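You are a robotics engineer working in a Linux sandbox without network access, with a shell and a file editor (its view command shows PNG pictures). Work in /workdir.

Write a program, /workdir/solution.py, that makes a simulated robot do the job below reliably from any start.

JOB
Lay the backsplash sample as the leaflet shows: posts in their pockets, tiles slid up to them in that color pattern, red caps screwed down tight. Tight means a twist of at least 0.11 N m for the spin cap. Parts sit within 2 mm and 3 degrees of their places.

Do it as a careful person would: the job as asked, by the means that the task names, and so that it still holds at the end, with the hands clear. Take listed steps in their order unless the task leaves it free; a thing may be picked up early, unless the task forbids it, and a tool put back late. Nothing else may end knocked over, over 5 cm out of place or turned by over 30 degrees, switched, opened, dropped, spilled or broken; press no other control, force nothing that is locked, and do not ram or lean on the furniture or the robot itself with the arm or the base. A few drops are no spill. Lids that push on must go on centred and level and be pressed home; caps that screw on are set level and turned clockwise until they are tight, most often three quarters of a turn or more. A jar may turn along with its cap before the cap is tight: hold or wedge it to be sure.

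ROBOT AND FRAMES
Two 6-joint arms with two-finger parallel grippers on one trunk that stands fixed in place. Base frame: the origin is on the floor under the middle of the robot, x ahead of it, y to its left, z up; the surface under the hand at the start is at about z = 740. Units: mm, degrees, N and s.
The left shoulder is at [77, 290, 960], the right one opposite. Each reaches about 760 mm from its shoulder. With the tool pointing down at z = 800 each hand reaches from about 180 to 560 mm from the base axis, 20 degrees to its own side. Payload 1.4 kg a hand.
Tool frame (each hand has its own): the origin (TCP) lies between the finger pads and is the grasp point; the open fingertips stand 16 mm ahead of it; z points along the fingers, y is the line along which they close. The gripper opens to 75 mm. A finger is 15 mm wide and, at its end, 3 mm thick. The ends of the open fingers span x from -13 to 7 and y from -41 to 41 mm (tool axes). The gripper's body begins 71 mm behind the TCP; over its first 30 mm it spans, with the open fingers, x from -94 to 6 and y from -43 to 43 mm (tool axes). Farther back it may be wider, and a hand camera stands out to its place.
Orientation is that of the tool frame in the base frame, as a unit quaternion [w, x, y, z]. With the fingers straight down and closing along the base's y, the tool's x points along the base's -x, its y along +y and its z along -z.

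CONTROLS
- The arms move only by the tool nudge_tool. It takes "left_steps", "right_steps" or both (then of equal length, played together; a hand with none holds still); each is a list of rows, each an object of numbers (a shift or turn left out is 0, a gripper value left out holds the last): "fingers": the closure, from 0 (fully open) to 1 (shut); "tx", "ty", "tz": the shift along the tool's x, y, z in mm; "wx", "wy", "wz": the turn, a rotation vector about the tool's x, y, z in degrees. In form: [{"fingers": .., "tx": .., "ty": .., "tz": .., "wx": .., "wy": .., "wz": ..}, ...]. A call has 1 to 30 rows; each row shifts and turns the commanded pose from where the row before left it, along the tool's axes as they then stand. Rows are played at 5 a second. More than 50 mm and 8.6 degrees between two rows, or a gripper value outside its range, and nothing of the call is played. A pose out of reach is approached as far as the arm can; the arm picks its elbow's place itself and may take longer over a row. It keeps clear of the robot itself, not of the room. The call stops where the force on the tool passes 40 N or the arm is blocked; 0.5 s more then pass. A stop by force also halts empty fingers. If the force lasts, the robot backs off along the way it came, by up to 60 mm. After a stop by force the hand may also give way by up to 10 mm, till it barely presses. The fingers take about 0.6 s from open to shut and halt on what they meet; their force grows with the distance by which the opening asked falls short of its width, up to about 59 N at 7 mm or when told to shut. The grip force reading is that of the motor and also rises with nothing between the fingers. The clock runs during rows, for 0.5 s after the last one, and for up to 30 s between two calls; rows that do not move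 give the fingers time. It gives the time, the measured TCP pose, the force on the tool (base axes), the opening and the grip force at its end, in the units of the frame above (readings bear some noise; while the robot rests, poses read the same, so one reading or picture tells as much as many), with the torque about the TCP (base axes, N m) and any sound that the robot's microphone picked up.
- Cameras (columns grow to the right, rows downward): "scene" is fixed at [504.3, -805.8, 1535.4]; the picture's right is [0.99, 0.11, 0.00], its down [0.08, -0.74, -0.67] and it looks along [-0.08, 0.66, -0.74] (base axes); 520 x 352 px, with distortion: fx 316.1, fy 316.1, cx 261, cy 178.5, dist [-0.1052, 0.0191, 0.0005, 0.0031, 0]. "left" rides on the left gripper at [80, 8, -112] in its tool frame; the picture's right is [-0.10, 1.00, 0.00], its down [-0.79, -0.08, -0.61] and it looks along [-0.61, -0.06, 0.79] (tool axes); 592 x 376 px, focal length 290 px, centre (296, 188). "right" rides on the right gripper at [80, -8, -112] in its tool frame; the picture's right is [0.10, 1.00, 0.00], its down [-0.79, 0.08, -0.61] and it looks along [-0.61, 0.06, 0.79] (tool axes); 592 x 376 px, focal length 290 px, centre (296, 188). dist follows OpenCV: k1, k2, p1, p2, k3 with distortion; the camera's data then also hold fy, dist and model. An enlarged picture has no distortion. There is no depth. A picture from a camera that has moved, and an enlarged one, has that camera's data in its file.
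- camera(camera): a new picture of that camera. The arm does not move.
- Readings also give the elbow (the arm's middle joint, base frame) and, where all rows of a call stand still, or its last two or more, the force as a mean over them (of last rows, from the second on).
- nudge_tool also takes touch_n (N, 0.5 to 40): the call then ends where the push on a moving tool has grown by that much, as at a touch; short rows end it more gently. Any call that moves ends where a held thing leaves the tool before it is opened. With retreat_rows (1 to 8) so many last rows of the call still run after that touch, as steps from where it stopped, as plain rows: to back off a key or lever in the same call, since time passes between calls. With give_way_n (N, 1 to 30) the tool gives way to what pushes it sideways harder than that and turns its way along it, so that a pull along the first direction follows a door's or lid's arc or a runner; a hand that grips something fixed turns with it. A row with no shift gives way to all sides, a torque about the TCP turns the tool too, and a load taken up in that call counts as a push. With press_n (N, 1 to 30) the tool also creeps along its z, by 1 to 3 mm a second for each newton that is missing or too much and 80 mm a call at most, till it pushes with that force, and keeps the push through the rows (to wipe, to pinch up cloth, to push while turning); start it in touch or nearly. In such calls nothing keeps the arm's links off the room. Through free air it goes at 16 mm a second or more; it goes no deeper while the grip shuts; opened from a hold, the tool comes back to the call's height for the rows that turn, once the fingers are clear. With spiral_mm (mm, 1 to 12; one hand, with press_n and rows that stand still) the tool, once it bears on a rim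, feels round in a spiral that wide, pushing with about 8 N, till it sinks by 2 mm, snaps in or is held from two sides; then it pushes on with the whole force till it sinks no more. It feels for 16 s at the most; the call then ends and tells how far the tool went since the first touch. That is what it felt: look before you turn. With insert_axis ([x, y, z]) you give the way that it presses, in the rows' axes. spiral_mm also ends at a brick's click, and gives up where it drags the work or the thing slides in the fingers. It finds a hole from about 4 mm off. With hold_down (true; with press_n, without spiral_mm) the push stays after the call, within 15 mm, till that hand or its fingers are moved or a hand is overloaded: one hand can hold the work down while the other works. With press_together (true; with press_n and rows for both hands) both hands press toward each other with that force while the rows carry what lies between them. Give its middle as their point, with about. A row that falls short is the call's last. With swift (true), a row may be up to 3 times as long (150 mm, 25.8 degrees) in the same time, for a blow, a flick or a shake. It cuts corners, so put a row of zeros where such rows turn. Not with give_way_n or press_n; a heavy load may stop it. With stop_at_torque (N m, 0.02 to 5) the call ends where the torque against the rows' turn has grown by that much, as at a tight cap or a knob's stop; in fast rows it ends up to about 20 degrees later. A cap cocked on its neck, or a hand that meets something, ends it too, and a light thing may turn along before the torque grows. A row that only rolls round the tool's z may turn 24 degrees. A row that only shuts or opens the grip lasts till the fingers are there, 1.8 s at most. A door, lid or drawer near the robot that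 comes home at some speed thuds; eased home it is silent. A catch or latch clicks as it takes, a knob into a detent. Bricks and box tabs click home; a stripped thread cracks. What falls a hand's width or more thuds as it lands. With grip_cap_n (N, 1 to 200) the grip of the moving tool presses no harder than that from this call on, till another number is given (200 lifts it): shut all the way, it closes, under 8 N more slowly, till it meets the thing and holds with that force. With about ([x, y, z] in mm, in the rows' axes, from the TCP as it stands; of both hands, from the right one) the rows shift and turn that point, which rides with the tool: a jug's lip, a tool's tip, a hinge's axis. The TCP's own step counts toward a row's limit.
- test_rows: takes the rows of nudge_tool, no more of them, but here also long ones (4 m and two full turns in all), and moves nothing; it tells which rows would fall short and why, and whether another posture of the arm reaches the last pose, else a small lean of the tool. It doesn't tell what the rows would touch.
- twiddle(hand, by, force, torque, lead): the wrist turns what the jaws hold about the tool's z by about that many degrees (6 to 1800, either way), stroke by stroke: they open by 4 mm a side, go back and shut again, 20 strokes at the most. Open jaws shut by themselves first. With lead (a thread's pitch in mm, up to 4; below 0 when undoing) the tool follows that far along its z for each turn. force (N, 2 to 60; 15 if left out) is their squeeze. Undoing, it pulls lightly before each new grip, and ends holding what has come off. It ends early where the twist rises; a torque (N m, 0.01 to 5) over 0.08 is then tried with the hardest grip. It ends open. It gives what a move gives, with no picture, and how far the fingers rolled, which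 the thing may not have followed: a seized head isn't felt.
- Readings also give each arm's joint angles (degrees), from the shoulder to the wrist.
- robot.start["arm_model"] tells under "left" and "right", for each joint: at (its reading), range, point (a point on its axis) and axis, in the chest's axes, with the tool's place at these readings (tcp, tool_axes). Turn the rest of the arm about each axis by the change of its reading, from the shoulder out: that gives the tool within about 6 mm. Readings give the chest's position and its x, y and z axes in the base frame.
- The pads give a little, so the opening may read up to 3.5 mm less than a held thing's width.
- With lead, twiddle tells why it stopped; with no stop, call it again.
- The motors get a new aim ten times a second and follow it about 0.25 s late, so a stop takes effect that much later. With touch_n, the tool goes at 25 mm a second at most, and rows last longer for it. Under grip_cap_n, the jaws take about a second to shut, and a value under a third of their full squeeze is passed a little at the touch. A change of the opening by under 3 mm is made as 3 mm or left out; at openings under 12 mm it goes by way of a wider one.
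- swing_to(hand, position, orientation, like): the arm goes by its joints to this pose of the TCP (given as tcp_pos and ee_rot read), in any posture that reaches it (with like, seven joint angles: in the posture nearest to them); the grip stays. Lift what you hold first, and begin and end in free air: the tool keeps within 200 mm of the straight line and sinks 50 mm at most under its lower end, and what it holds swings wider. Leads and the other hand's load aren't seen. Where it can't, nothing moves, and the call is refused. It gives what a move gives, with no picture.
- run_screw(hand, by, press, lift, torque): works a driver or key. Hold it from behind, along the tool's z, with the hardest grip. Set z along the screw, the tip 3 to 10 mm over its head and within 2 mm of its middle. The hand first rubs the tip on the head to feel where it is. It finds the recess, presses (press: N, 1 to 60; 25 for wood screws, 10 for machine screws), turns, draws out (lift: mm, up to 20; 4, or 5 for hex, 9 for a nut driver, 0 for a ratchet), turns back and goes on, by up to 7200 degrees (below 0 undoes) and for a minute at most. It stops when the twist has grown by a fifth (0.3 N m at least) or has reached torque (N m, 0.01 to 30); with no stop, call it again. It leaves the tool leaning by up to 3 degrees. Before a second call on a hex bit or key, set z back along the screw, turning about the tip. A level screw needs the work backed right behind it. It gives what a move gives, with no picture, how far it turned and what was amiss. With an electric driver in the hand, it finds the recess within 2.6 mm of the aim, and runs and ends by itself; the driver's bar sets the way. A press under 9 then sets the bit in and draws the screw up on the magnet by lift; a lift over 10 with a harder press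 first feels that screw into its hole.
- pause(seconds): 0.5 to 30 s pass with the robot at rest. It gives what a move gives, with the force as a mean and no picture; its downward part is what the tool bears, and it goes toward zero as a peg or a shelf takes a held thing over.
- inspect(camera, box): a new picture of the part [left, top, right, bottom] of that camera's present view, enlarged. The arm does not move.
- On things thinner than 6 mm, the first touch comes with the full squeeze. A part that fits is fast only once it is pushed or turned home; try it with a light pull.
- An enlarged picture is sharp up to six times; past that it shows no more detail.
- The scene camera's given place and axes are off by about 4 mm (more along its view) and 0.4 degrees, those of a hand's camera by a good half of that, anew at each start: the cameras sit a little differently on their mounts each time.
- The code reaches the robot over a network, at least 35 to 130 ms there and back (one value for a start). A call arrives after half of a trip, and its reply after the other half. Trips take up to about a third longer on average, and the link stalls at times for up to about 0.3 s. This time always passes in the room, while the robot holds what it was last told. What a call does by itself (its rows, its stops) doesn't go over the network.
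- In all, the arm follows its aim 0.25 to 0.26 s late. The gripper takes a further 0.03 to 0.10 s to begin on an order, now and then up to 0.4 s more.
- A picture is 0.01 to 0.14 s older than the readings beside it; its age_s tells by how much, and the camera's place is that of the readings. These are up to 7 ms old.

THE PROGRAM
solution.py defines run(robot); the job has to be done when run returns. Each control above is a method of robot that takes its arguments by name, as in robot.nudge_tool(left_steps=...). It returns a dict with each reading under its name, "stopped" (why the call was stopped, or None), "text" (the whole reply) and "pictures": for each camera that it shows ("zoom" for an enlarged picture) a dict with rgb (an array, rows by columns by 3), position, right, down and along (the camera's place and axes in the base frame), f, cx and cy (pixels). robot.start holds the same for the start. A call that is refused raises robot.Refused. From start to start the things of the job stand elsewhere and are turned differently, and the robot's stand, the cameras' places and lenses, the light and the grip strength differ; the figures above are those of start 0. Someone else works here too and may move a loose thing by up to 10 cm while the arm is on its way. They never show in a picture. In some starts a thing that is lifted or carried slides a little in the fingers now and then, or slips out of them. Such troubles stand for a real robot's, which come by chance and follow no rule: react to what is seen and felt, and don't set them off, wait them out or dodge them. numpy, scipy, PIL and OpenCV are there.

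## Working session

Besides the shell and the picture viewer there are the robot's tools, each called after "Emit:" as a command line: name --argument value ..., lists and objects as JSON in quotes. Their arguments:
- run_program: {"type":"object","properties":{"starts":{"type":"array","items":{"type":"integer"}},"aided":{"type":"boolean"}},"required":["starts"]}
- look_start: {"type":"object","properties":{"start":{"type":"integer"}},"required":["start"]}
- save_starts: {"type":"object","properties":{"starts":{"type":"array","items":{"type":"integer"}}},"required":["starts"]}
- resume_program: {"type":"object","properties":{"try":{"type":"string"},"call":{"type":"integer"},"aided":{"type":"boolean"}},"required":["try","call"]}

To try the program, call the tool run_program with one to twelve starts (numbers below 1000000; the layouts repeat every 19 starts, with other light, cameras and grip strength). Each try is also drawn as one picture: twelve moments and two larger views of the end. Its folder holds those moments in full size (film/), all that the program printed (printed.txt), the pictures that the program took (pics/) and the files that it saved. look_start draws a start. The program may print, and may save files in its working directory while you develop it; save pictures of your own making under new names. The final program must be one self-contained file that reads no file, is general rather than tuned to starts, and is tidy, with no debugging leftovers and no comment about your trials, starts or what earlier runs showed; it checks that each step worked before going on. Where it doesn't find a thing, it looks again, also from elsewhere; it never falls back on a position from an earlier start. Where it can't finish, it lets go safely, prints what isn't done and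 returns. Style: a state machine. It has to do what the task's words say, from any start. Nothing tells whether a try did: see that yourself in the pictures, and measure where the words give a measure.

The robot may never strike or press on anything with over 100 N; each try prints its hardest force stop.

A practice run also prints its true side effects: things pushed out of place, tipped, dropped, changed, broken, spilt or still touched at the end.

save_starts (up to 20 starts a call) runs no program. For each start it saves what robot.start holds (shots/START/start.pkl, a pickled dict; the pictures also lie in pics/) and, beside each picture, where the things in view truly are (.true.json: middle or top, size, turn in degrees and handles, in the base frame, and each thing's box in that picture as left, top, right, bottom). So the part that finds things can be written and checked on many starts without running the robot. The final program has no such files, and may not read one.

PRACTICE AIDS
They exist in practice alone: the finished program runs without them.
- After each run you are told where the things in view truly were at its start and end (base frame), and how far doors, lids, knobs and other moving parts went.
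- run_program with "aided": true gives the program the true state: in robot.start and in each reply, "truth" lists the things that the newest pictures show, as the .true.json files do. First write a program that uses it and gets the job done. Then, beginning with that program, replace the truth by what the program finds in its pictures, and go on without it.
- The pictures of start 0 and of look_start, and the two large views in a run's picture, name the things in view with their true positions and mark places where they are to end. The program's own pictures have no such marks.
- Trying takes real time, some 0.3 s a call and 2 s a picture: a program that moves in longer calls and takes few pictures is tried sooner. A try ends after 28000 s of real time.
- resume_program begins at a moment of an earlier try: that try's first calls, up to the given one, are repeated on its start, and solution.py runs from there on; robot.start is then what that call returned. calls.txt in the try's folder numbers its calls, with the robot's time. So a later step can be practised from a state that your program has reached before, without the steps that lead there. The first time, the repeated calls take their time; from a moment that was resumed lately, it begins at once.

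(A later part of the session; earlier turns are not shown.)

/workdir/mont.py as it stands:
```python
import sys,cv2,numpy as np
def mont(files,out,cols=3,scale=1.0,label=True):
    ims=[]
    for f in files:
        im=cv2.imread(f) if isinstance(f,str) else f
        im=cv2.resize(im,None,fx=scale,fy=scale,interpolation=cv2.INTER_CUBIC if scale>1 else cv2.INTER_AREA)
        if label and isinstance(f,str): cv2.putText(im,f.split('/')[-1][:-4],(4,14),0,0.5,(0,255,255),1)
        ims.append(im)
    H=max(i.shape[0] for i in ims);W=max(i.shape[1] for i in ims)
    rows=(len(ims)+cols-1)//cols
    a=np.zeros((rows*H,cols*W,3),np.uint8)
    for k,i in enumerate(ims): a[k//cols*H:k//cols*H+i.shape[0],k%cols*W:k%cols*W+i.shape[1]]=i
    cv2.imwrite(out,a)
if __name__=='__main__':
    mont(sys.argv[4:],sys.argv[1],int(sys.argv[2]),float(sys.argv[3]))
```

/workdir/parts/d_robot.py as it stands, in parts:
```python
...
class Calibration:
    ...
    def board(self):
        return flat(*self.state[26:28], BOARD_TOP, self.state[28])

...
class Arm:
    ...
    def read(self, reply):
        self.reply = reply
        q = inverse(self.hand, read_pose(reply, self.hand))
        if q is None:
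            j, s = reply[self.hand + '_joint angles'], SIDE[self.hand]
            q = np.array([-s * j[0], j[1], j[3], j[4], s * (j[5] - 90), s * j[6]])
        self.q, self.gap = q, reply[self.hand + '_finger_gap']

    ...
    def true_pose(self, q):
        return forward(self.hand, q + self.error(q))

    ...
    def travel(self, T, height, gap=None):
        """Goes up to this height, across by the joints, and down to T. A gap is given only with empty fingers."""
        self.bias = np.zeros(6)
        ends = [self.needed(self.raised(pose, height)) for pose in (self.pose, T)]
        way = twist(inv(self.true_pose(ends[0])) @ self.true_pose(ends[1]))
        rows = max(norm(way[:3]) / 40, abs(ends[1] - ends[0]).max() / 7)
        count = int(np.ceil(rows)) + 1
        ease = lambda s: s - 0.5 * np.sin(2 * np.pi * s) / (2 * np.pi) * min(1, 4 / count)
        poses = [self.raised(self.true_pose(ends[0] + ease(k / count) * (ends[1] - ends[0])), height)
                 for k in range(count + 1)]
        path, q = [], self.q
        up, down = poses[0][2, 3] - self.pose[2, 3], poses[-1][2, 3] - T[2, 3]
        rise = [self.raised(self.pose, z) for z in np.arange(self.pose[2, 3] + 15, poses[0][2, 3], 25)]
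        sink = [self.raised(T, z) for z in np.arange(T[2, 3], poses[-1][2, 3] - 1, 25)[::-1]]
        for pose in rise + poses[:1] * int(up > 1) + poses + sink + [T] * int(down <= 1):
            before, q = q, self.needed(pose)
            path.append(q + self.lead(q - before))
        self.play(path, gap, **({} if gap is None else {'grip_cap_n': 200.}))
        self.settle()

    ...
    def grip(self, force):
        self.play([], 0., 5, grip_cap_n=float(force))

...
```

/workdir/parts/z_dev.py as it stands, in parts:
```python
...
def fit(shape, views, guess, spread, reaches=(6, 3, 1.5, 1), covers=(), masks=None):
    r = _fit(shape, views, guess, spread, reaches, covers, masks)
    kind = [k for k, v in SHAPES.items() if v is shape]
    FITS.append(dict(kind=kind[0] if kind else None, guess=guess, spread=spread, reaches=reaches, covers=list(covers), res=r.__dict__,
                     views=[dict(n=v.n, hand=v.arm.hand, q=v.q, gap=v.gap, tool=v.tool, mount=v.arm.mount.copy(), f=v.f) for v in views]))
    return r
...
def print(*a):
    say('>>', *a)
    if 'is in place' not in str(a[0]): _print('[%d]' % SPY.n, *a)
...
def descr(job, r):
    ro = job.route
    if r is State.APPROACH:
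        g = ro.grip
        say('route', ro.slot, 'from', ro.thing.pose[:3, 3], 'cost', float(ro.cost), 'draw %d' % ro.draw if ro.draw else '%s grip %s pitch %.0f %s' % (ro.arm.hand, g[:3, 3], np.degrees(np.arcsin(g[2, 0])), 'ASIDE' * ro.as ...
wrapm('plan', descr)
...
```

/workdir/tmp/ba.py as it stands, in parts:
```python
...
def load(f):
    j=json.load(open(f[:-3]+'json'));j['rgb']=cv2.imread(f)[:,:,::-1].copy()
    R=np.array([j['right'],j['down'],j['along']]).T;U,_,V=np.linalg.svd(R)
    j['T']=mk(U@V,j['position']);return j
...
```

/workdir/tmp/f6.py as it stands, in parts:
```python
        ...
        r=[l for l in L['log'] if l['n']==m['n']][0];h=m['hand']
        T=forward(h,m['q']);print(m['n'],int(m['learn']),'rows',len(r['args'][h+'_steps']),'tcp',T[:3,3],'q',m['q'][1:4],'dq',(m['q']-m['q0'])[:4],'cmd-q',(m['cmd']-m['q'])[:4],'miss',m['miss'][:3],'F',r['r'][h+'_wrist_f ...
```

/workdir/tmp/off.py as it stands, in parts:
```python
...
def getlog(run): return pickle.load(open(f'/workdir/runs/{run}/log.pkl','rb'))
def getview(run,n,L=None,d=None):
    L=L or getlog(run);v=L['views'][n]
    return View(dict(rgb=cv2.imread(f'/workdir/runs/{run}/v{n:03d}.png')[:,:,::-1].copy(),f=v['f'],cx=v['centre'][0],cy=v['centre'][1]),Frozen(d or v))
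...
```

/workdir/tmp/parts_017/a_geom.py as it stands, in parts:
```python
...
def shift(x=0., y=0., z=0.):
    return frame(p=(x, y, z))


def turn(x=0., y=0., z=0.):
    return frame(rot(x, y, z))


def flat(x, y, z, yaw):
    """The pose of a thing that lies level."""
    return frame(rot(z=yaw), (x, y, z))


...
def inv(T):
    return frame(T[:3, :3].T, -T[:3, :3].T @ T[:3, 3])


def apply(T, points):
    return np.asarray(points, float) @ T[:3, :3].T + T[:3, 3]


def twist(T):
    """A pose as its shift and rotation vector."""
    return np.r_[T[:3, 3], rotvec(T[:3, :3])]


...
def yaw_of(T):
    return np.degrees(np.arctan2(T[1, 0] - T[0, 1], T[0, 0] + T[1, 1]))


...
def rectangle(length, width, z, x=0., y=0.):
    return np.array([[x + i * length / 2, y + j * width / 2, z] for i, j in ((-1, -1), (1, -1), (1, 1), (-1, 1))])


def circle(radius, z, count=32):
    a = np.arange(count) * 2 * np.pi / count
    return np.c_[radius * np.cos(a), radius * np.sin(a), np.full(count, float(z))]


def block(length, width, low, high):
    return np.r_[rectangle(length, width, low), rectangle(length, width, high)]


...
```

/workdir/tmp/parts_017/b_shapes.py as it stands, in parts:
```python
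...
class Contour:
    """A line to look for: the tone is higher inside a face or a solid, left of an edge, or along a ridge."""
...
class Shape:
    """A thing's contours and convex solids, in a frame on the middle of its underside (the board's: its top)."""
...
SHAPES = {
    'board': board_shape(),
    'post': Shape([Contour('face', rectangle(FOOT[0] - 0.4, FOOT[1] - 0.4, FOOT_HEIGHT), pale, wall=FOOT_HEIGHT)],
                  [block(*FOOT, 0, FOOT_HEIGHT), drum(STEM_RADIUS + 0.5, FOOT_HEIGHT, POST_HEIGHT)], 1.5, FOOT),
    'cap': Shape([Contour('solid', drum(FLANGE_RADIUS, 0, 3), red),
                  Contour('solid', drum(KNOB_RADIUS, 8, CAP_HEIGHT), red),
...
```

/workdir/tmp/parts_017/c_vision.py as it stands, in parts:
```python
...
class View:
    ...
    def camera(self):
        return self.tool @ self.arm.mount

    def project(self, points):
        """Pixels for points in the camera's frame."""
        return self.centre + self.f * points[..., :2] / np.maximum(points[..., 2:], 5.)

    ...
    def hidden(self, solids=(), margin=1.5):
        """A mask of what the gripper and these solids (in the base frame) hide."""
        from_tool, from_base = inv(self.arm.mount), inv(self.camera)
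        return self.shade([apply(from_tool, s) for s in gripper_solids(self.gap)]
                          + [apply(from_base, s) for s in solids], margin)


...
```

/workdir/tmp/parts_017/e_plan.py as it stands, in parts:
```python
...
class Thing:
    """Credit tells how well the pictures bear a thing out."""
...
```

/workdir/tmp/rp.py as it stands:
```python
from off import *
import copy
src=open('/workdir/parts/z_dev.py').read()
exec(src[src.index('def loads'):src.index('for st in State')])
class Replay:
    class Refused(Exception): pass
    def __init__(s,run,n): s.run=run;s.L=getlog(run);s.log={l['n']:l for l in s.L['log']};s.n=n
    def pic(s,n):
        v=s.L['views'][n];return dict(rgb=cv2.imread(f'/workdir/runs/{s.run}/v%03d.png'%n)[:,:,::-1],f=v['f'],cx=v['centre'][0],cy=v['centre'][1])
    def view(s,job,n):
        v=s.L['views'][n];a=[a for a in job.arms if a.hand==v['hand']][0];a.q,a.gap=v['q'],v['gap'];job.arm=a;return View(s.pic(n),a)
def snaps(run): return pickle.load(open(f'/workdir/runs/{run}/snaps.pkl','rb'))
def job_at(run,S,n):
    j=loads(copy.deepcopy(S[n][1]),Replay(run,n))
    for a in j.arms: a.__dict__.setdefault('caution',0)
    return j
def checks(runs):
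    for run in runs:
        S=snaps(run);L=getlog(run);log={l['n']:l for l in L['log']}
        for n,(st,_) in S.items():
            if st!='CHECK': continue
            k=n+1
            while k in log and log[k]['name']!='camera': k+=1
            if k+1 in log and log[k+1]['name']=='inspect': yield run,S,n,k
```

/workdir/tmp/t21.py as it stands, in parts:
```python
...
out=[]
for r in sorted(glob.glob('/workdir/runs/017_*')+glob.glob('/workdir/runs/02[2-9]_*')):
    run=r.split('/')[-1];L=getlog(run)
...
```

```bash
cd /workdir/tmp; cat > t23.py <<'E'
from off import *
D=pickle.load(open('meas.pkl','rb'))
Ls={}
def setup(e):
    L=Ls.setdefault(e['run'],None) or getlog(e['run']);Ls[e['run']]=L
    f=e['Ft'][0];v=getview(e['run'],e['n'],L,f['views'][0]);B=e['Fb'][-1]['res']['pose']
    kind,x,row=e['slot'];t=e['truth'][0]
    true=B@flat(x+t[0],row*26.4+t[1],t[2]-4,e['truth'][1])
    return v,B,true
def shape(kind,lo,hi,shrink):
    s=SHAPES[kind];l=s.size[0];tone=s.contours[0].tone
    return Shape([Contour('solid',block(l-shrink,50-shrink,lo,hi),tone)],s.solids,3.,s.size)
if __name__=='__main__':
  res={}
  for e in D:
    if e['slot'][2]==0 or abs(e['truth'][0][2]-4)>0.5: continue
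    v,B,true=setup(e);kind=e['slot'][0]
    posts=[s for x in(-76.4,76.4) for s in Thing('post',B@shift(x,0,-3.5)).solids]
    m=[v.hidden(posts)]
    cam=apply(inv(true),v.camera[:3,3]);sg=np.sign(cam[0])
    if abs(cam[0])<abs(cam[1]): continue
    for name,(lo,hi,sh) in dict(cur=(5.5,7.7,.5),top=(7.6,7.7,.5),low=(3,7.7,.5)).items():
      for nm,sp in (('free',(3,5,2,3,3,3)),('flat',(3,5,.2,.1,.1,3))):
        r=fit(shape(kind,lo,hi,sh),[v],true,sp,(4,2.5,1.5,1),masks=m);t=twist(inv(true)@r.pose);t[0]*=sg;t[4]*=sg
        res.setdefault((kind,name,nm),[]).append(np.r_[t,r.support])
  for k,a in sorted(res.items()):
    a=np.array(a);print(k,len(a),'mean',a.mean(0),'sd',a.std(0),'max',abs(a[:,:3]).max(0))
E
python3 t23.py
```

```text
('blue half tile', 'cur', 'flat') 18 mean [ 0.05  0.55 -0.08  0.   -0.02 -0.16  0.74] sd [0.65 0.59 0.07 0.01 0.01 0.25 0.06] max [1.45 1.77 0.17]
('blue half tile', 'cur', 'free') 18 mean [ 0.05  0.69 -0.79  0.5  -1.65 -0.27  0.94] sd [0.87 0.71 1.27 1.01 1.1  0.4  0.05] max [1.98 1.92 4.16]
('blue half tile', 'low', 'flat') 18 mean [-0.49  0.55 -0.07  0.   -0.01 -0.28  0.74] sd [0.83 0.61 0.07 0.   0.01 0.35 0.06] max [1.45 1.85 0.19]
('blue half tile', 'low', 'free') 18 mean [-0.62  0.62 -1.26  0.45 -2.5  -0.26  0.95] sd [1.19 0.76 1.58 1.02 1.39 0.39 0.03] max [3.82 1.93 4.59]
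('blue half tile', 'top', 'flat') 18 mean [ 0.51  0.56 -0.1   0.   -0.03 -0.11  0.82] sd [0.55 0.6  0.08 0.   0.01 0.26 0.1 ] max [1.55 1.74 0.22]
('blue half tile', 'top', 'free') 18 mean [ 0.48  0.82 -0.65  0.67 -0.8  -0.34  0.95] sd [0.94 0.7  1.52 0.95 1.22 0.41 0.04] max [1.94 1.99 4.08]
('green long tile', 'cur', 'flat') 64 mean [ 0.49  0.42  0.08 -0.01 -0.    0.    0.8 ] sd [0.97 0.65 0.15 0.02 0.04 0.3  0.13] max [3.52 1.89 0.35]
('green long tile', 'cur', 'free') 64 mean [ 0.78  0.57  1.13  0.3  -0.27 -0.    0.92] sd [1.32 0.73 1.24 0.73 0.39 0.32 0.08] max [4.27 2.01 3.34]
('green long tile', 'low', 'flat') 64 mean [-0.24  0.43  0.04 -0.   -0.02  0.01  0.76] sd [1.19 0.63 0.17 0.02 0.05 0.31 0.11] max [3.16 1.88 0.34]
('green long tile', 'low', 'free') 64 mean [-0.05  0.7   0.79  0.09 -0.47  0.03  0.91] sd [1.77 0.88 1.46 0.93 0.39 0.29 0.08] max [5.82 3.64 3.04]
('green long tile', 'top', 'flat') 64 mean [ 1.13  0.34  0.14  0.    0.02 -0.02  0.8 ] sd [0.99 0.72 0.1  0.02 0.05 0.31 0.15] max [4.1  1.88 0.3 ]
('green long tile', 'top', 'free') 64 mean [ 1.6   0.38  1.52  0.44 -0.14  0.    0.93] sd [1.21 0.92 1.04 0.76 0.42 0.33 0.08] max [4.89 2.06 3.58]
('white half tile', 'cur', 'flat') 11 mean [-0.47  0.08 -0.1  -0.   -0.01  0.07  0.84] sd [0.91 0.73 0.03 0.02 0.01 0.13 0.06] max [1.79 1.34 0.15]
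('white half tile', 'cur', 'free') 11 mean [-0.72  0.02 -0.71 -0.3  -1.27  0.05  0.99] sd [0.48 0.65 0.52 0.22 0.42 0.15 0.01] max [2.   1.3  1.94]
('white half tile', 'low', 'flat') 11 mean [-0.61  0.16 -0.07 -0.   -0.01  0.05  0.78] sd [1.04 0.75 0.04 0.01 0.01 0.08 0.09] max [1.95 1.33 0.13]
('white half tile', 'low', 'free') 11 mean [-1.46  0.04 -1.08 -0.29 -2.17  0.06  0.99] sd [0.74 0.76 0.94 0.38 0.86 0.21 0.02] max [2.87 1.31 3.21]
('white half tile', 'top', 'flat') 11 mean [ 0.03  0.06 -0.12 -0.   -0.03  0.03  0.97] sd [0.57 0.79 0.04 0.01 0.01 0.06 0.06] max [1.54 1.4  0.2 ]
('white half tile', 'top', 'free') 11 mean [-0.    0.03 -0.34 -0.2  -0.5   0.05  1.  ] sd [0.53 0.76 0.17 0.22 0.24 0.08 0.01] max [1.46 1.3  0.7 ]
('white long tile', 'cur', 'flat') 37 mean [-0.66 -0.19 -0.18 -0.02 -0.03 -0.03  0.88] sd [0.65 0.52 0.16 0.04 0.06 0.28 0.11] max [1.9  1.62 0.4 ]
('white long tile', 'cur', 'free') 37 mean [-0.98 -0.07 -0.72  0.02 -0.11 -0.1   0.99] sd [0.81 0.58 0.58 0.61 0.36 0.3  0.01] max [3.01 2.21 1.97]
('white long tile', 'low', 'flat') 37 mean [-1.29 -0.17 -0.18 -0.01 -0.06  0.01  0.7 ] sd [0.48 0.9  0.08 0.02 0.03 0.33 0.18] max [2.08 1.91 0.27]
('white long tile', 'low', 'free') 37 mean [-2.33  0.02 -1.69 -0.03 -0.07 -0.08  0.99] sd [1.31 1.33 1.13 1.23 0.47 0.27 0.02] max [5.7  3.66 3.17]
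('white long tile', 'top', 'flat') 37 mean [ 0.16 -0.23 -0.02  0.01 -0.02 -0.02  0.94] sd [0.69 0.61 0.09 0.02 0.07 0.28 0.05] max [1.99 1.57 0.21]
('white long tile', 'top', 'free') 37 mean [ 0.3  -0.14  0.18  0.07 -0.13 -0.11  0.99] sd [0.64 0.71 0.39 0.32 0.34 0.33 0.01] max [1.74 1.57 1.  ]
```

```bash
cd /workdir/tmp; cat > t24.py <<'E'
from t23 import *
rows=[]
for e in D:
    if 'green' not in e['slot'][0] and 'blue' not in e['slot'][0] or e['meas'] is None or abs(e['truth'][0][2]-4)>.5: continue
    rows.append((abs(e['meas'][0])+abs(e['meas'][2]),e))
rows.sort(key=lambda r:-r[0]);out=[];seen=set()
for _,e in rows:
    if (e['run'],e['slot']) in seen: continue
    seen.add((e['run'],e['slot']))
    v,B,true=setup(e);im=np.uint8(v.rgb[:,:,::-1]).copy();im=cv2.resize(im,None,fx=1.5,fy=1.5,interpolation=cv2.INTER_CUBIC)
    l=SHAPES[e['slot'][0]].size[0]
    for z,c in((8,(0,0,255)),(0,(255,0,0))):
        for u in v.project(apply(inv(v.camera)@true,rectangle(l,50,z))): cv2.circle(im,tuple(np.int32(u*1.5).tolist()),2,c,-1)
    cv2.putText(im,f"{e['run']} {e['n']} {e['meas']}",(4,14),0,.5,(0,255,255),1);out.append(im)
    if len(out)==4:break
mont(out,'m.png',2,1)
E
python3 t24.py
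```

```text
(no output)
```

View /workdir/tmp/m.png

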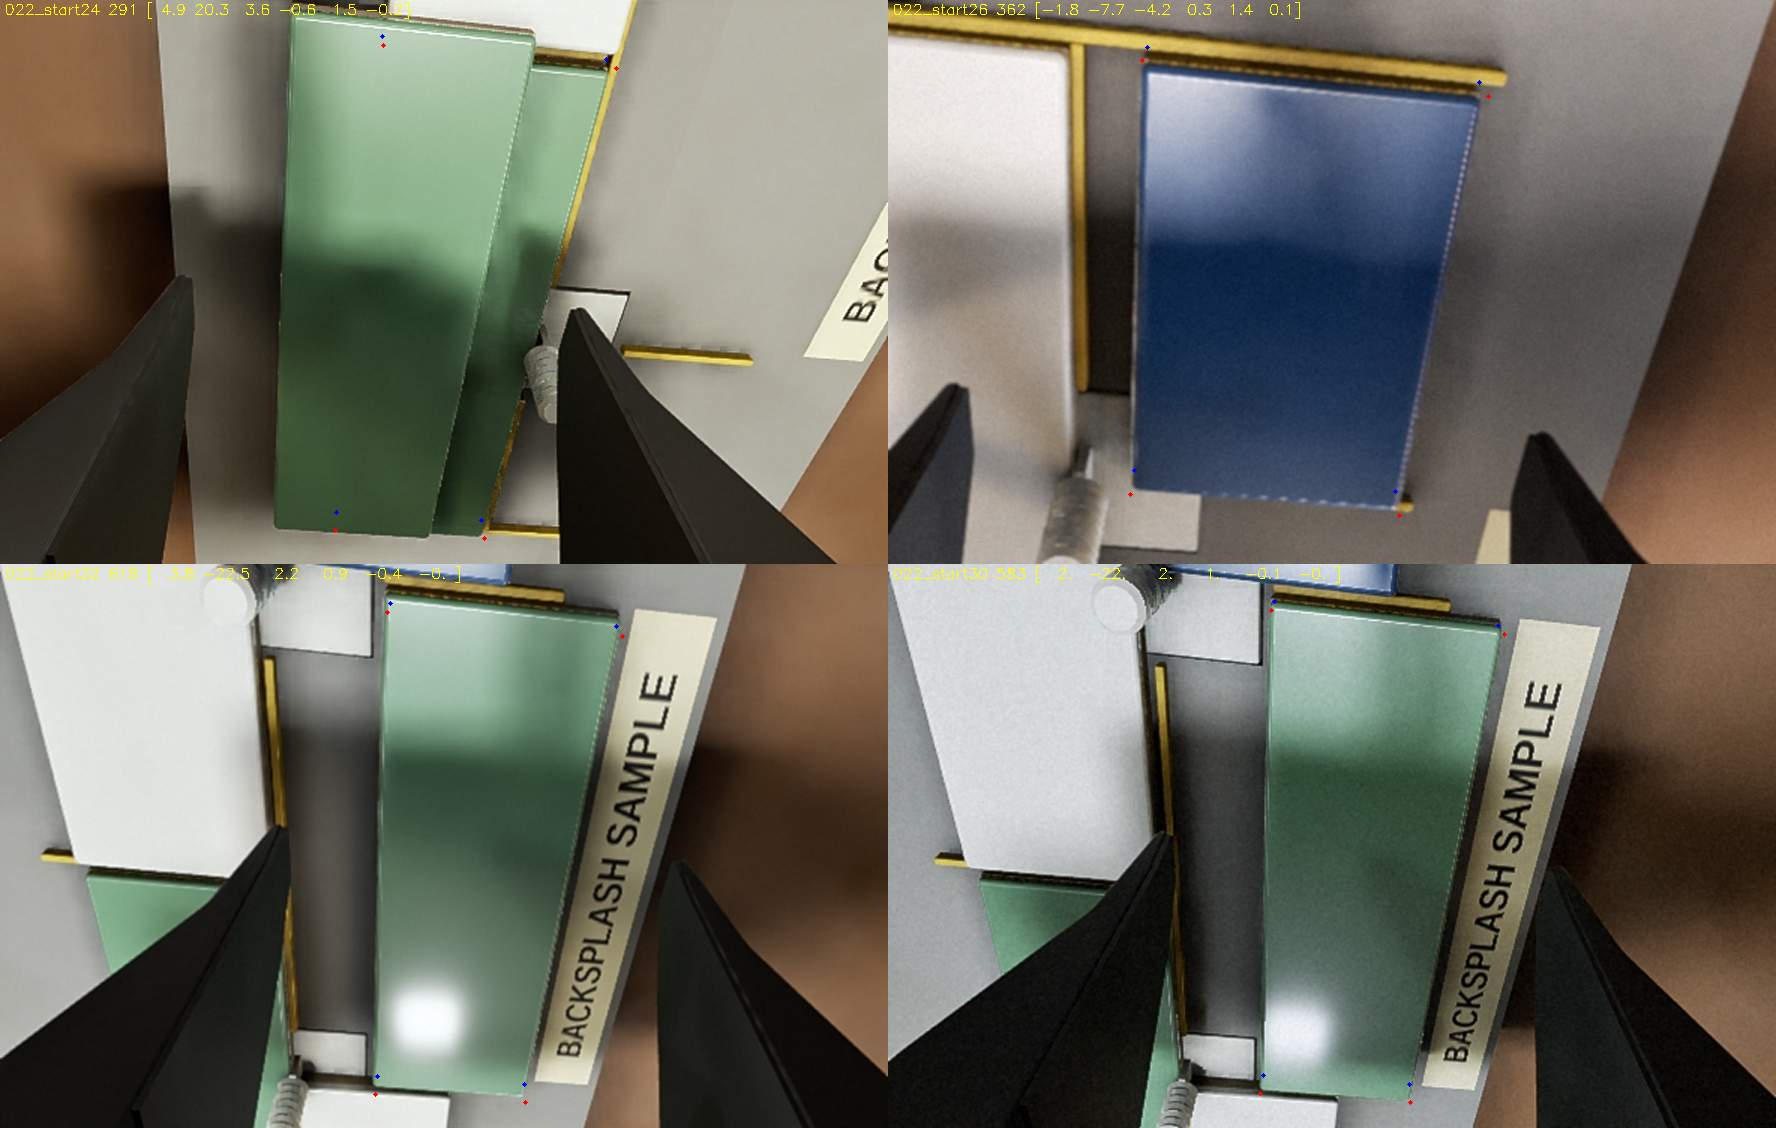

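```bash
cd /workdir; cp -r parts tmp/parts_022; cat runs/022_start32/log.txt | cut -c1-190 | sed -n 1,75p; grep -h ">>" runs/01[57]_*/log.txt runs/022_*/log.txt | grep -v "in place" | sed 's/^\[[0-9]* [0-9]*s\]//' | sort | uniq -c | sort -rn | head -50
```

```text
[0 0s] SURVEY left
[20 25s] board [ 455.5 -221.6] -93.92 [('green l', 469, 111, 754, 700), ('post', 313, 174, 747, 513), ('cap', 305, 67, 742, 510), ('white l', 558, 119, 753, 420), ('green l', 540, -522, 754,
[20 25s] route left post from [313.1 174.9 747.8] cost 1.96 right grip [ 1.4 -2.5 30.1] pitch -18 
[20 25s] APPROACH right
[23 33s] GRASP right
[25 34s]  track post [ 2.2  1.3 -0.6  0.8 -0.  -0.5] s1.00 l126
[29 41s] PUT right
[32 45s]  track post [-0.7  0.3  0.8  0.3  0.6  0.2] s0.99 l108
[33 45s]  board [ 0.2  0.4  0.  -0.4  0.4 -0. ] s1.00 l592
[37 49s]  track post [ 0.1 -0.1  0.1 -0.1 -0.   0.1] s1.00 l110
[38 49s]  board [ 0.1  0.4  0.3 -0.4  0.4 -0.1] s1.00 l524
[42 57s] CHECK right
[45 60s]  board [-0.5  0.   0.4 -0.3  0.3  0.1] s0.89 l456
[46 60s]  track post [-0.1  1.6  3.   4.8 -0.3 -0.4] s1.00 l128
[46 60s]  MEASURE left post [-0.1  1.6  3.   4.8 -0.3 -0.4]
[46 60s] >> The left post does not sit as it should.
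[46 60s] route left post from [ 462.4 -145.9  753.5] cost 0.00 right grip [-3.  0. 31.] pitch 0 
[46 60s] APPROACH right
[49 64s] GRASP right
[51 66s]  track post [ 0.6  0.2 -1.4 -0.4 -1.4 -0.2] s1.00 l110
[54 71s] PUT right
[57 74s]  track post [-2.8 -0.2  2.4 -0.  -0.7  0.2] s1.00 l108
[58 74s]  board [-1.  -0.  -0.2 -0.4  0.4  0.1] s1.00 l356
[61 77s]  track post [-0.1  0.   0.1  0.2 -0.1 -0.1] s1.00 l108
[62 77s]  board [-0.7 -0.1 -0.2 -0.4  0.5  0. ] s1.00 l292
[66 85s] CHECK right
[69 87s]  board [ 1.   0.6  0.4 -0.3  0.3 -0.2] s0.95 l408
[70 87s]  track post [-0.9 -0.5 -0.1 -0.2 -1.3  0.2] s0.96 l123
[70 87s]  MEASURE left post [-0.9 -0.5 -0.1 -0.2 -1.3  0.2]
[70 87s] >> The left post is in place.
[70 87s] route right post from [ 475.5 -622.   746. ] cost 2.08 right grip [-1.9 -1.9 29.7] pitch -25 
[70 87s] APPROACH right
[74 96s] GRASP right
[76 98s]  track post [ 0.5  0.1 -0.5 -0.3  0.2 -0.3] s1.00 l126
[79 103s] PUT right
[82 108s]  track post [-2.5 -7.4  6.1 -8.4 -6.  -4.4] s0.86 l99
[83 108s]  board [-0.9 -0.  -0.3 -0.   0.2  0.1] s1.00 l516
[90 115s]  track post [ 1.3  7.5 -4.5  7.3  6.   3.9] s0.99 l112
[91 115s]  board [ 0.6  0.4 -0.9 -0.1  0.3 -0.1] s0.99 l560
[97 120s]  track post [ 0.2  0.5 -0.4  0.7  0.1  0.1] s1.00 l114
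[98 120s]  board [-0.8 -0.2  0.2  0.   0.1  0.2] s0.98 l576
[101 123s]  track post [-0.1 -0.   0.   0.1  0.1  0. ] s1.00 l114
[102 123s]  board [-0.4 -0.   0.1  0.   0.1  0.2] s0.99 l580
[106 131s] CHECK right
[109 134s]  board [ 1.   0.5 -0.3 -0.1 -0.1 -0.2] s0.98 l496
[110 134s]  track post [-0.7  1.8  2.3  5.   0.8  0.1] s1.00 l128
[110 134s]  MEASURE right post [-0.7  1.8  2.3  5.   0.8  0.1]
[110 134s] >> The right post does not sit as it should.
[110 134s] route right post from [ 451.1 -298.8  752.8] cost 0.00 right grip [-3.  0. 31.] pitch 0 
[110 134s] APPROACH right
[113 141s] GRASP right
[116 144s]  track post [-0.  -0.6 -0.3 -0.7 -1.  -0.2] s1.00 l114
[120 150s] PUT right
[123 153s]  track post [-1.8 -0.9  0.7 -0.3 -0.5 -0.3] s1.00 l108
[124 153s]  board [ 0.4  0.2  0.4 -0.2  0.2 -0.1] s0.99 l392
[127 156s]  track post [ 0.  -0.  -0.   0.1 -0.  -0.1] s1.00 l108
[128 156s]  board [-0.3 -0.1 -0.3 -0.3  0.1  0. ] s1.00 l328
[132 164s] CHECK right
[135 166s]  board [ 1.   0.5  0.4 -0.1  0.1 -0.1] s0.99 l404
[136 166s]  track post [-1.  -0.4 -0.  -0.3 -1.3  0. ] s0.96 l123
[136 166s]  MEASURE right post [-1.  -0.4 -0.  -0.3 -1.3  0. ]
[136 166s] >> The right post is in place.
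[136 166s] route rear left green long tile from [470.  111.2 754.3] cost 6.83 left grip [-10.5   0.   18.5] pitch -10 ASIDE
[136 166s] APPROACH right
[141 181s] GRASP left
[143 183s]  track green l [ 0.1 -0.2 -0.3  0.1 -1.  -0.1] s1.00 l357
[148 190s] PUT left
[151 194s]  track green l [-1.1 -0.4  1.5  0.   0.5  0.1] s0.98 l312
[152 194s]  board [ 0.  -0.   0.3 -0.2 -0.2 -0. ] s0.94 l420
[155 196s]  track green l [-0.1 -0.1  0.3 -0.4  0.1 -0.1] s0.96 l309
[156 196s]  board [-0.7  0.6 -0.3 -0.2 -0.2  0. ] s0.90 l332
[160 202s] route rear left green long tile from [373.1 -86.9 754. ] cost 0.51 right grip [-28.8   0.   17.7] pitch 0 
[160 202s] APPROACH left
[165 216s] GRASP right
[168 219s]  track green l [ 1.1 -0.2 -2.3 -0.7 -0.7 -0.1] s0.98 l381
     21  >> The front middle green long tile does not sit as it should.
     16  >> The rear right white long tile does not sit as it should.
     12  >> Setback in PLAN: there is no way to bring a post to its place.
     12  >> Setback in GRASP: the fingers closed to 0.0 mm on the green long tile.
      6  >> Setback in PLAN: there is no way to bring a cap to its place.
      5  >> The sample is laid and both caps are tight.
      5  >> Setback in PLAN: there is no way to bring a white long tile to its place.
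      4  >> The right post does not sit as it should.
      4  >> Setback in PLAN: there is no way to bring a white half tile to its place.
      3  >> The rear left green long tile does not sit as it should.
      3  >> The front left white half tile does not sit as it should.
      3  >> Setback in SCREW: the cap is not down tight.
      3  >> Not done: front middle green long tile, left cap, right cap.
      2  >> The left post does not sit as it should.
      2  >> Setback in SCREW: the right arm was stopped: stopped in row 4 (right hand): the held thing left the tool; the commanded pose is now the measured one.
      2  >> Setback in GRASP: the right hand stays 7 mm from its aim.
      2  >> Setback in GRASP: the fingers closed to 0.9 mm on the green long tile.
      2  >> Setback in GRASP: the fingers closed to 0.0 mm on the blue half tile.
      2  >> Not done: rear right white long tile, front left white half tile, front middle green long tile, front right blue half tile, left cap, right cap.
      2  >> Not done: left post, rear left green long tile, rear right white long tile, front left white half tile, front middle green long tile, front right blue half tile, left cap, right cap.
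      2  >> No white long tile is where it was seen.
      2  >> No green long tile is where it was seen.
      1  >> The white long tile has left the hand.
      1  >> The green long tile has left the hand.
      1  >> The front right blue half tile does not sit as it should.
      1  >> Setback in SCREW: the right hand stays 9 mm from its aim.
      1  >> Setback in PUT: the right hand stays 8 mm from its aim.
      1  >> Setback in PUT: the right hand stays 7 mm from its aim.
      1  >> Setback in PUT: the right hand stays 11 mm from its aim.
      1  >> Setback in PUT: the right arm was stopped: stopped in row 2 (right hand): the held thing left the tool; the commanded pose is now the measured one.
      1  >> Setback in PUT: the left arm was stopped: stopped in row 6 (left hand): the held thing left the tool; the commanded pose is now the measured one.
      1  >> Setback in PUT: a pose is out of the right arm's reach.
      1  >> Setback in GRASP: the fingers closed to 0.3 mm on the green long tile.
      1  >> Setback in GRASP: the fingers closed to 0.0 mm on the white half tile.
      1  >> Setback in GRASP: the cap is not where it was seen.
      1  >> Setback in GRASP: a pose is out of the right arm's reach.
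      1  >> Setback in DRAW_NEARER: the left hand stays 7 mm from its aim.
      1  >> Not found: green long tile
      1  >> Not done: rear left green long tile, front left white half tile, front middle green long tile, front right blue half tile, left cap, right cap.
      1  >> Not done: left cap.
      1  >> Not done: front middle green long tile, front right blue half tile, left cap, right cap.
      1  >> Not done: front left white half tile, front right blue half tile, left cap, right cap.
      1  >> No post is where it was seen.
      1  >> No cap is where it was seen.
```

```bash
cd /workdir/tmp; cat > t25.py <<'E'
# post puts: achieved motion on the board
from rp import *
import re
for r in sorted(glob.glob('/workdir/runs/017_*')+glob.glob('/workdir/runs/02[2-9]_*')+glob.glob('/workdir/runs/015_*')):
    run=r.split('/')[-1];S=snaps(run);L=getlog(run);log={l['n']:l for l in L['log']}
    txt=open(r+'/log.txt').read()
    for n,(st,d) in S.items():
        if st!='CHECK': continue
        j=job_at(run,S,n)
        if j.route.slot.kind!='post' or j.route.ways is None: continue
        mv=[m for m in L['moves'] if m['n']<=n][-2]
        if log[mv['n']+1]['args'].get('grip_cap_n') : continue
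        a=j.arm;B=j.board@j.route.slot.home
        P=lambda q:inv(B)@a.true_pose(q)@inv(j.grip)
        fl=lambda T: twist(T@turn(z=-round(yaw_of(T)/180)*180))
        m=re.search(r'\[(\d+) .*MEASURE.*(\[.*\])',txt[txt.index('[%d '%n):])
        f=np.array(log[mv['n']]['r'][a.hand+'_wrist_force'])@B[:3,:3]
        print(run[4:],n,'start',fl(P(mv['q0'])).round(1),'goal',fl(P(mv['goal']))[:3].round(0),'end',fl(P(mv['q'])).round(1),'F',f.round(0),'pitch %.0f'%np.degrees(np.arcsin(j.grip[2,0])),m and m[2])
E
python3 t25.py
```

```text
start0 44 start [ 1.7 -2.3  7.5  5.8 -6.4  0.2] goal [-4. -3. -3.] end [ 0.3 -0.2  7.1  0.7 -1.  -0.1] F [-5. -1.  3.] pitch 4 [  3.9  -0.1   4.8  -0.2 -12.6   0.3]
start0 88 start [-0.7 -2.5  5.2  5.7 -6.  -0. ] goal [-4. -4. -2.] end [-1.8 -1.1  0.1  0.9 -0.8  0.1] F [-4. -1.  1.] pitch -0 [ 0.5 -0.6 -0.2  0.1 -0.5  0. ]
start0 124 start [-2.3  2.1  4.6  6.1 -5.2 -0.2] goal [-3. -4. -4.] end [-1.   1.4  3.8  1.  -0.2  0. ] F [-0. -3.  4.] pitch 0 [-0.6  1.7  2.4  4.7 -0.1  0.1]
start0 156 start [-2.6  1.2  4.3  6.2 -5.1 -0.1] goal [-4. -4. -3.] end [-1.   0.2  0.4  0.8 -0.1 -0. ] F [-0. -2.  2.] pitch 0 [-0.5  0.7 -0.2 -0.  -0.  -0.1]
start12 41 start [ 1.   3.2  7.2  6.9 -6.5  0.3] goal [-4. -4. -3.] end [-1.4 -1.6 -0.   0.7 -0.5 -0.5] F [-3. -1.  1.] pitch 0 [-0.4 -0.5 -0.1  0.2  0.7 -0.3]
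start12 70 start [-2.5  1.3  7.9  5.8 -5.5 -0.1] goal [-4. -4. -3.] end [-0.9  2.9  4.   0.8 -0.7 -0. ] F [-0.  1.  7.] pitch 0 [-1.3  2.7  4.6 -0.1  0.1  0.8]
start12 96 start [-1.5 -1.8  3.9  5.4 -5.7 -0.2] goal [-4. -4. -4.] end [ 0.1 -0.2  1.   0.5 -1.2 -0.3] F [-1. -0.  4.] pitch 1 [-0.4 -0.5 -0.1 -0.2  0.2  0.1]
start2 44 start [-1.4  1.1  4.3 -5.2 -5.4  0.3] goal [-4.  4. -3.] end [-0.4 -0.6  1.2 -0.6 -0.8  0.1] F [-2. -3.  1.] pitch 0 [-1.   0.5 -0.3  0.   0.1 -0.1]
start2 73 start [-1.7 -1.9  4.5  5.9 -5.1  0.2] goal [-3. -4. -3.] end [-0.5 -1.8  3.9  0.7 -0.5  0.1] F [ 1. -2.  0.] pitch 1 [ 0.   0.3 -0.1  0.1 -0.1 -0.1]
start6 58 start [-1.2  2.2  5.3  6.3 -5.9 -0. ] goal [-3. -4. -3.] end [-0.6 -0.1  1.1  0.9 -0.6 -0.4] F [-1. -3.  3.] pitch -1 [-0.7  0.4  0.  -0.   0.4 -0.1]
start6 86 start [-1.3 -1.9  4.2  5.3 -5.4  0.1] goal [-4. -4. -4.] end [-0.5  0.2  1.6  0.4 -0.3  0. ] F [-2.  2.  2.] pitch 0 [-0.5 -0.5 -0.1 -0.5 -0.3 -0.1]
start10 38 start [ 2.1 -1.2  9.2 -4.8 -4.8  0.2] goal [-9.  9. -4.] end [-2.6  1.7  1.5 -1.8 -0.8  0.4] F [-0.  4.  2.] pitch 1 [-0.2  0.5  0.1  0.3  0.7  0.4]
start10 83 start [ 0.3 -1.5 10.  -4.8  4.7  0.1] goal [ 9.  9. -4.] end [ 0.8  2.6  4.5 -1.2  2.  -0.4] F [3. 4. 2.] pitch -29 [ 0.2 -0.5  2.3 -4.9  0.2  1. ]
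start10 110 start [ 2.2 -1.2 11.6 -5.3 -5.4  0.1] goal [-9.  9. -4.] end [ 0.2  2.1  2.1 -1.6 -1.8  0.3] F [-3.  7.  2.] pitch -13 [-0.5  0.3 -0.  -0.   0.1 -0.3]
start17 42 start [-1.4  1.4 10.6  4.4  5.1  0.4] goal [ 9. -8. -4.] end [ 1.6 -2.   1.2  1.5  1.7  0.5] F [ 3. -3.  1.] pitch 0 [-0.1 -1.  -1.  -0.8 -0.9  0.2]
start17 73 start [ 0.7  2.  11.1  4.8 -5.   0. ] goal [-10.  -9.  -5.] end [-2.7 -2.6  2.2  1.5 -1.6 -0. ] F [-2. -8.  1.] pitch -18 [-0.5  0.4  0.1 -0.2  0.1  0.2]
start4 55 start [ 1.5  2.9 11.6  5.  -5.  -0. ] goal [-9. -9. -5.] end [-1.4 -1.7  1.5  1.4 -1.5 -0.2] F [-2. -2. -0.] pitch -20 [-0.2 -0.5 -0.1 -0.1  0.2  0.1]
start4 86 start [ 2.9  2.8 10.4  5.2 -4.9 -0.1] goal [-8. -9. -4.] end [-2.2 -1.9  0.8  1.4 -0.6 -0.2] F [ 3. -4. -0.] pitch 1 [-1.  -0.1 -0.6 -0.8  0.7  0.3]
start9 41 start [ 2.9  1.5 12.3  4.6 -5.4 -0.3] goal [-9. -9. -4.] end [-0.8 -2.5  1.5  1.6 -1.9 -0.3] F [-3. -5.  2.] pitch -0 [-1.4  0.5 -1.1  0.4 -0.4 -0.2]
start9 79 start [-2.3  2.  11.8  5.1  4.8 -0. ] goal [10. -9. -5.] end [ 2.7 -0.4  1.7  1.8  1.5  0.2] F [-1.  1.  2.] pitch -0 [-0.4  0.3 -1.  -0.6  0.4  0.5]
start20 54 start [ 1.   1.9 11.1  4.8 -5.1  0.1] goal [-10.  -8.  -5.] end [-2.3 -1.9  0.6  1.3 -1.5 -0.4] F [-2. -5.  1.] pitch -0 [-0.8 -0.5  0.1 -0.   0.7 -0.1]
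start20 80 start [ 1.9  1.1  9.8  4.3 -4.   0.1] goal [-9. -9. -5.] end [-1.  -1.   1.5  1.6 -1.7  0.2] F [ 3. -2.  4.] pitch 0 [-1.4 -0.5 -0.2 -0.1 -1.3 -0.1]
start22 43 start [ 1.5  1.8 11.3  5.4 -5.3  0. ] goal [-10.  -9.  -4.] end [-1.3 -1.4  1.1  2.1 -1.5 -0.1] F [4. 1. 8.] pitch 1 [-0.2 -0.9 -0.3  0.3 -0.1 -0. ]
start24 45 start [-1.3 -2.5 10.5 -5.5  4.7 -0. ] goal [10.  9. -4.] end [ 1.   2.3  0.5 -1.7  2.   0. ] F [2. 2. 1.] pitch 2 [ 0.7  0.2 -0.1  0.   0.  -0.1]
start24 76 start [ 1.1  2.3 11.   4.9 -4.9 -0.1] goal [-10.  -9.  -4.] end [-2.6 -2.6  2.   1.4 -0.8 -0. ] F [ 2. -2.  3.] pitch 1 [-0.4 -0.7 -0.5  0.   0.5  0.1]
start26 44 start [-2.6  1.3 11.8  4.2  5.5 -0.3] goal [ 9. -9. -4.] end [ 2.7 -0.7  2.   1.4  1.7 -0.1] F [ 3. -4.  0.] pitch 0 [ 0.5 -0.5  0.4 -0.1 -0.5  0.1]
start26 111 start [ 2.1  1.3  9.9  4.9 -5.7 -0.1] goal [-9. -9. -4.] end [-2.7 -2.7  2.1  1.  -1.1 -0.1] F [ 2. -3.  4.] pitch -2 [-0.9 -0.3 -0.8  0.2 -0.3  0. ]
start27 41 start [ 2.2  0.5 10.3  4.9 -5.2  0.1] goal [ -9. -10.  -4.] end [-2.2 -2.4  1.4  1.7 -1.4 -0.1] F [ 1. -1.  2.] pitch -0 [-0.5 -0.8 -0.2  0.4  0.2  0. ]
start27 66 start [-2.1 -1.3  9.6 -5.2  5.   0. ] goal [ 9.  9. -4.] end [ 1.9  2.2  2.1 -1.8  1.6  0.1] F [5. 4. 2.] pitch -0 [ 0.6  0.6  0.2  0.2  0.  -0.1]
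start30 40 start [ 1.5  2.9 11.6  4.5 -4.3 -0.1] goal [-9. -8. -3.] end [-1.6 -1.1  1.8  1.2 -1.5 -0. ] F [1. 0. 3.] pitch -1 [-0.8 -0.5 -0.1 -0.  -0.  -0.2]
start30 65 start [ 1.1  1.1 11.   5.  -4.6 -0.1] goal [-9. -9. -4.] end [-1.8 -0.9  0.9  1.7 -1.3 -0.4] F [ 0. -2.  3.] pitch -1 [-0.5 -0.4 -0.1  0.4  0.2 -0.4]
start32 42 start [ 2.3  0.7 10.8  4.3 -4.6  0.2] goal [-9. -9. -4.] end [-2.2 -0.6  4.6  1.2 -0.7 -0.4] F [ 3. -3.  4.] pitch -18 [-0.1  1.6  3.   4.8 -0.3 -0.4]
start32 66 start [ 1.9  1.4 10.1  4.2 -4.8  0.2] goal [-10.  -9.  -4.] end [-1.9 -1.1  1.9  1.2 -1.3 -0.1] F [ 3. -3.  2.] pitch 1 [-0.9 -0.5 -0.1 -0.2 -1.3  0.2]
start32 106 start [ 0.9  2.4  9.7  5.2 -4.5  0.1] goal [-9. -9. -5.] end [-2.3  0.1  3.3  1.8 -1.5 -0.5] F [ 2. -3.  6.] pitch -25 [-0.7  1.8  2.3  5.   0.8  0.1]
start32 132 start [ 2.7  1.1 11.8  4.9 -4.8 -0.3] goal [-9. -9. -5.] end [-1.8 -0.7  1.5  1.5 -1.9 -0.1] F [ 2. -1.  2.] pitch 0 [-1.  -0.4 -0.  -0.3 -1.3  0. ]
start33 42 start [ 2.1  2.3 11.5  5.5 -5.2  0.2] goal [-9. -9. -5.] end [-1.7 -1.3  2.2  1.7 -1.3  0.3] F [1. 0. 3.] pitch -1 [-1.  -0.8 -0.3  0.3 -0.6 -0. ]
```

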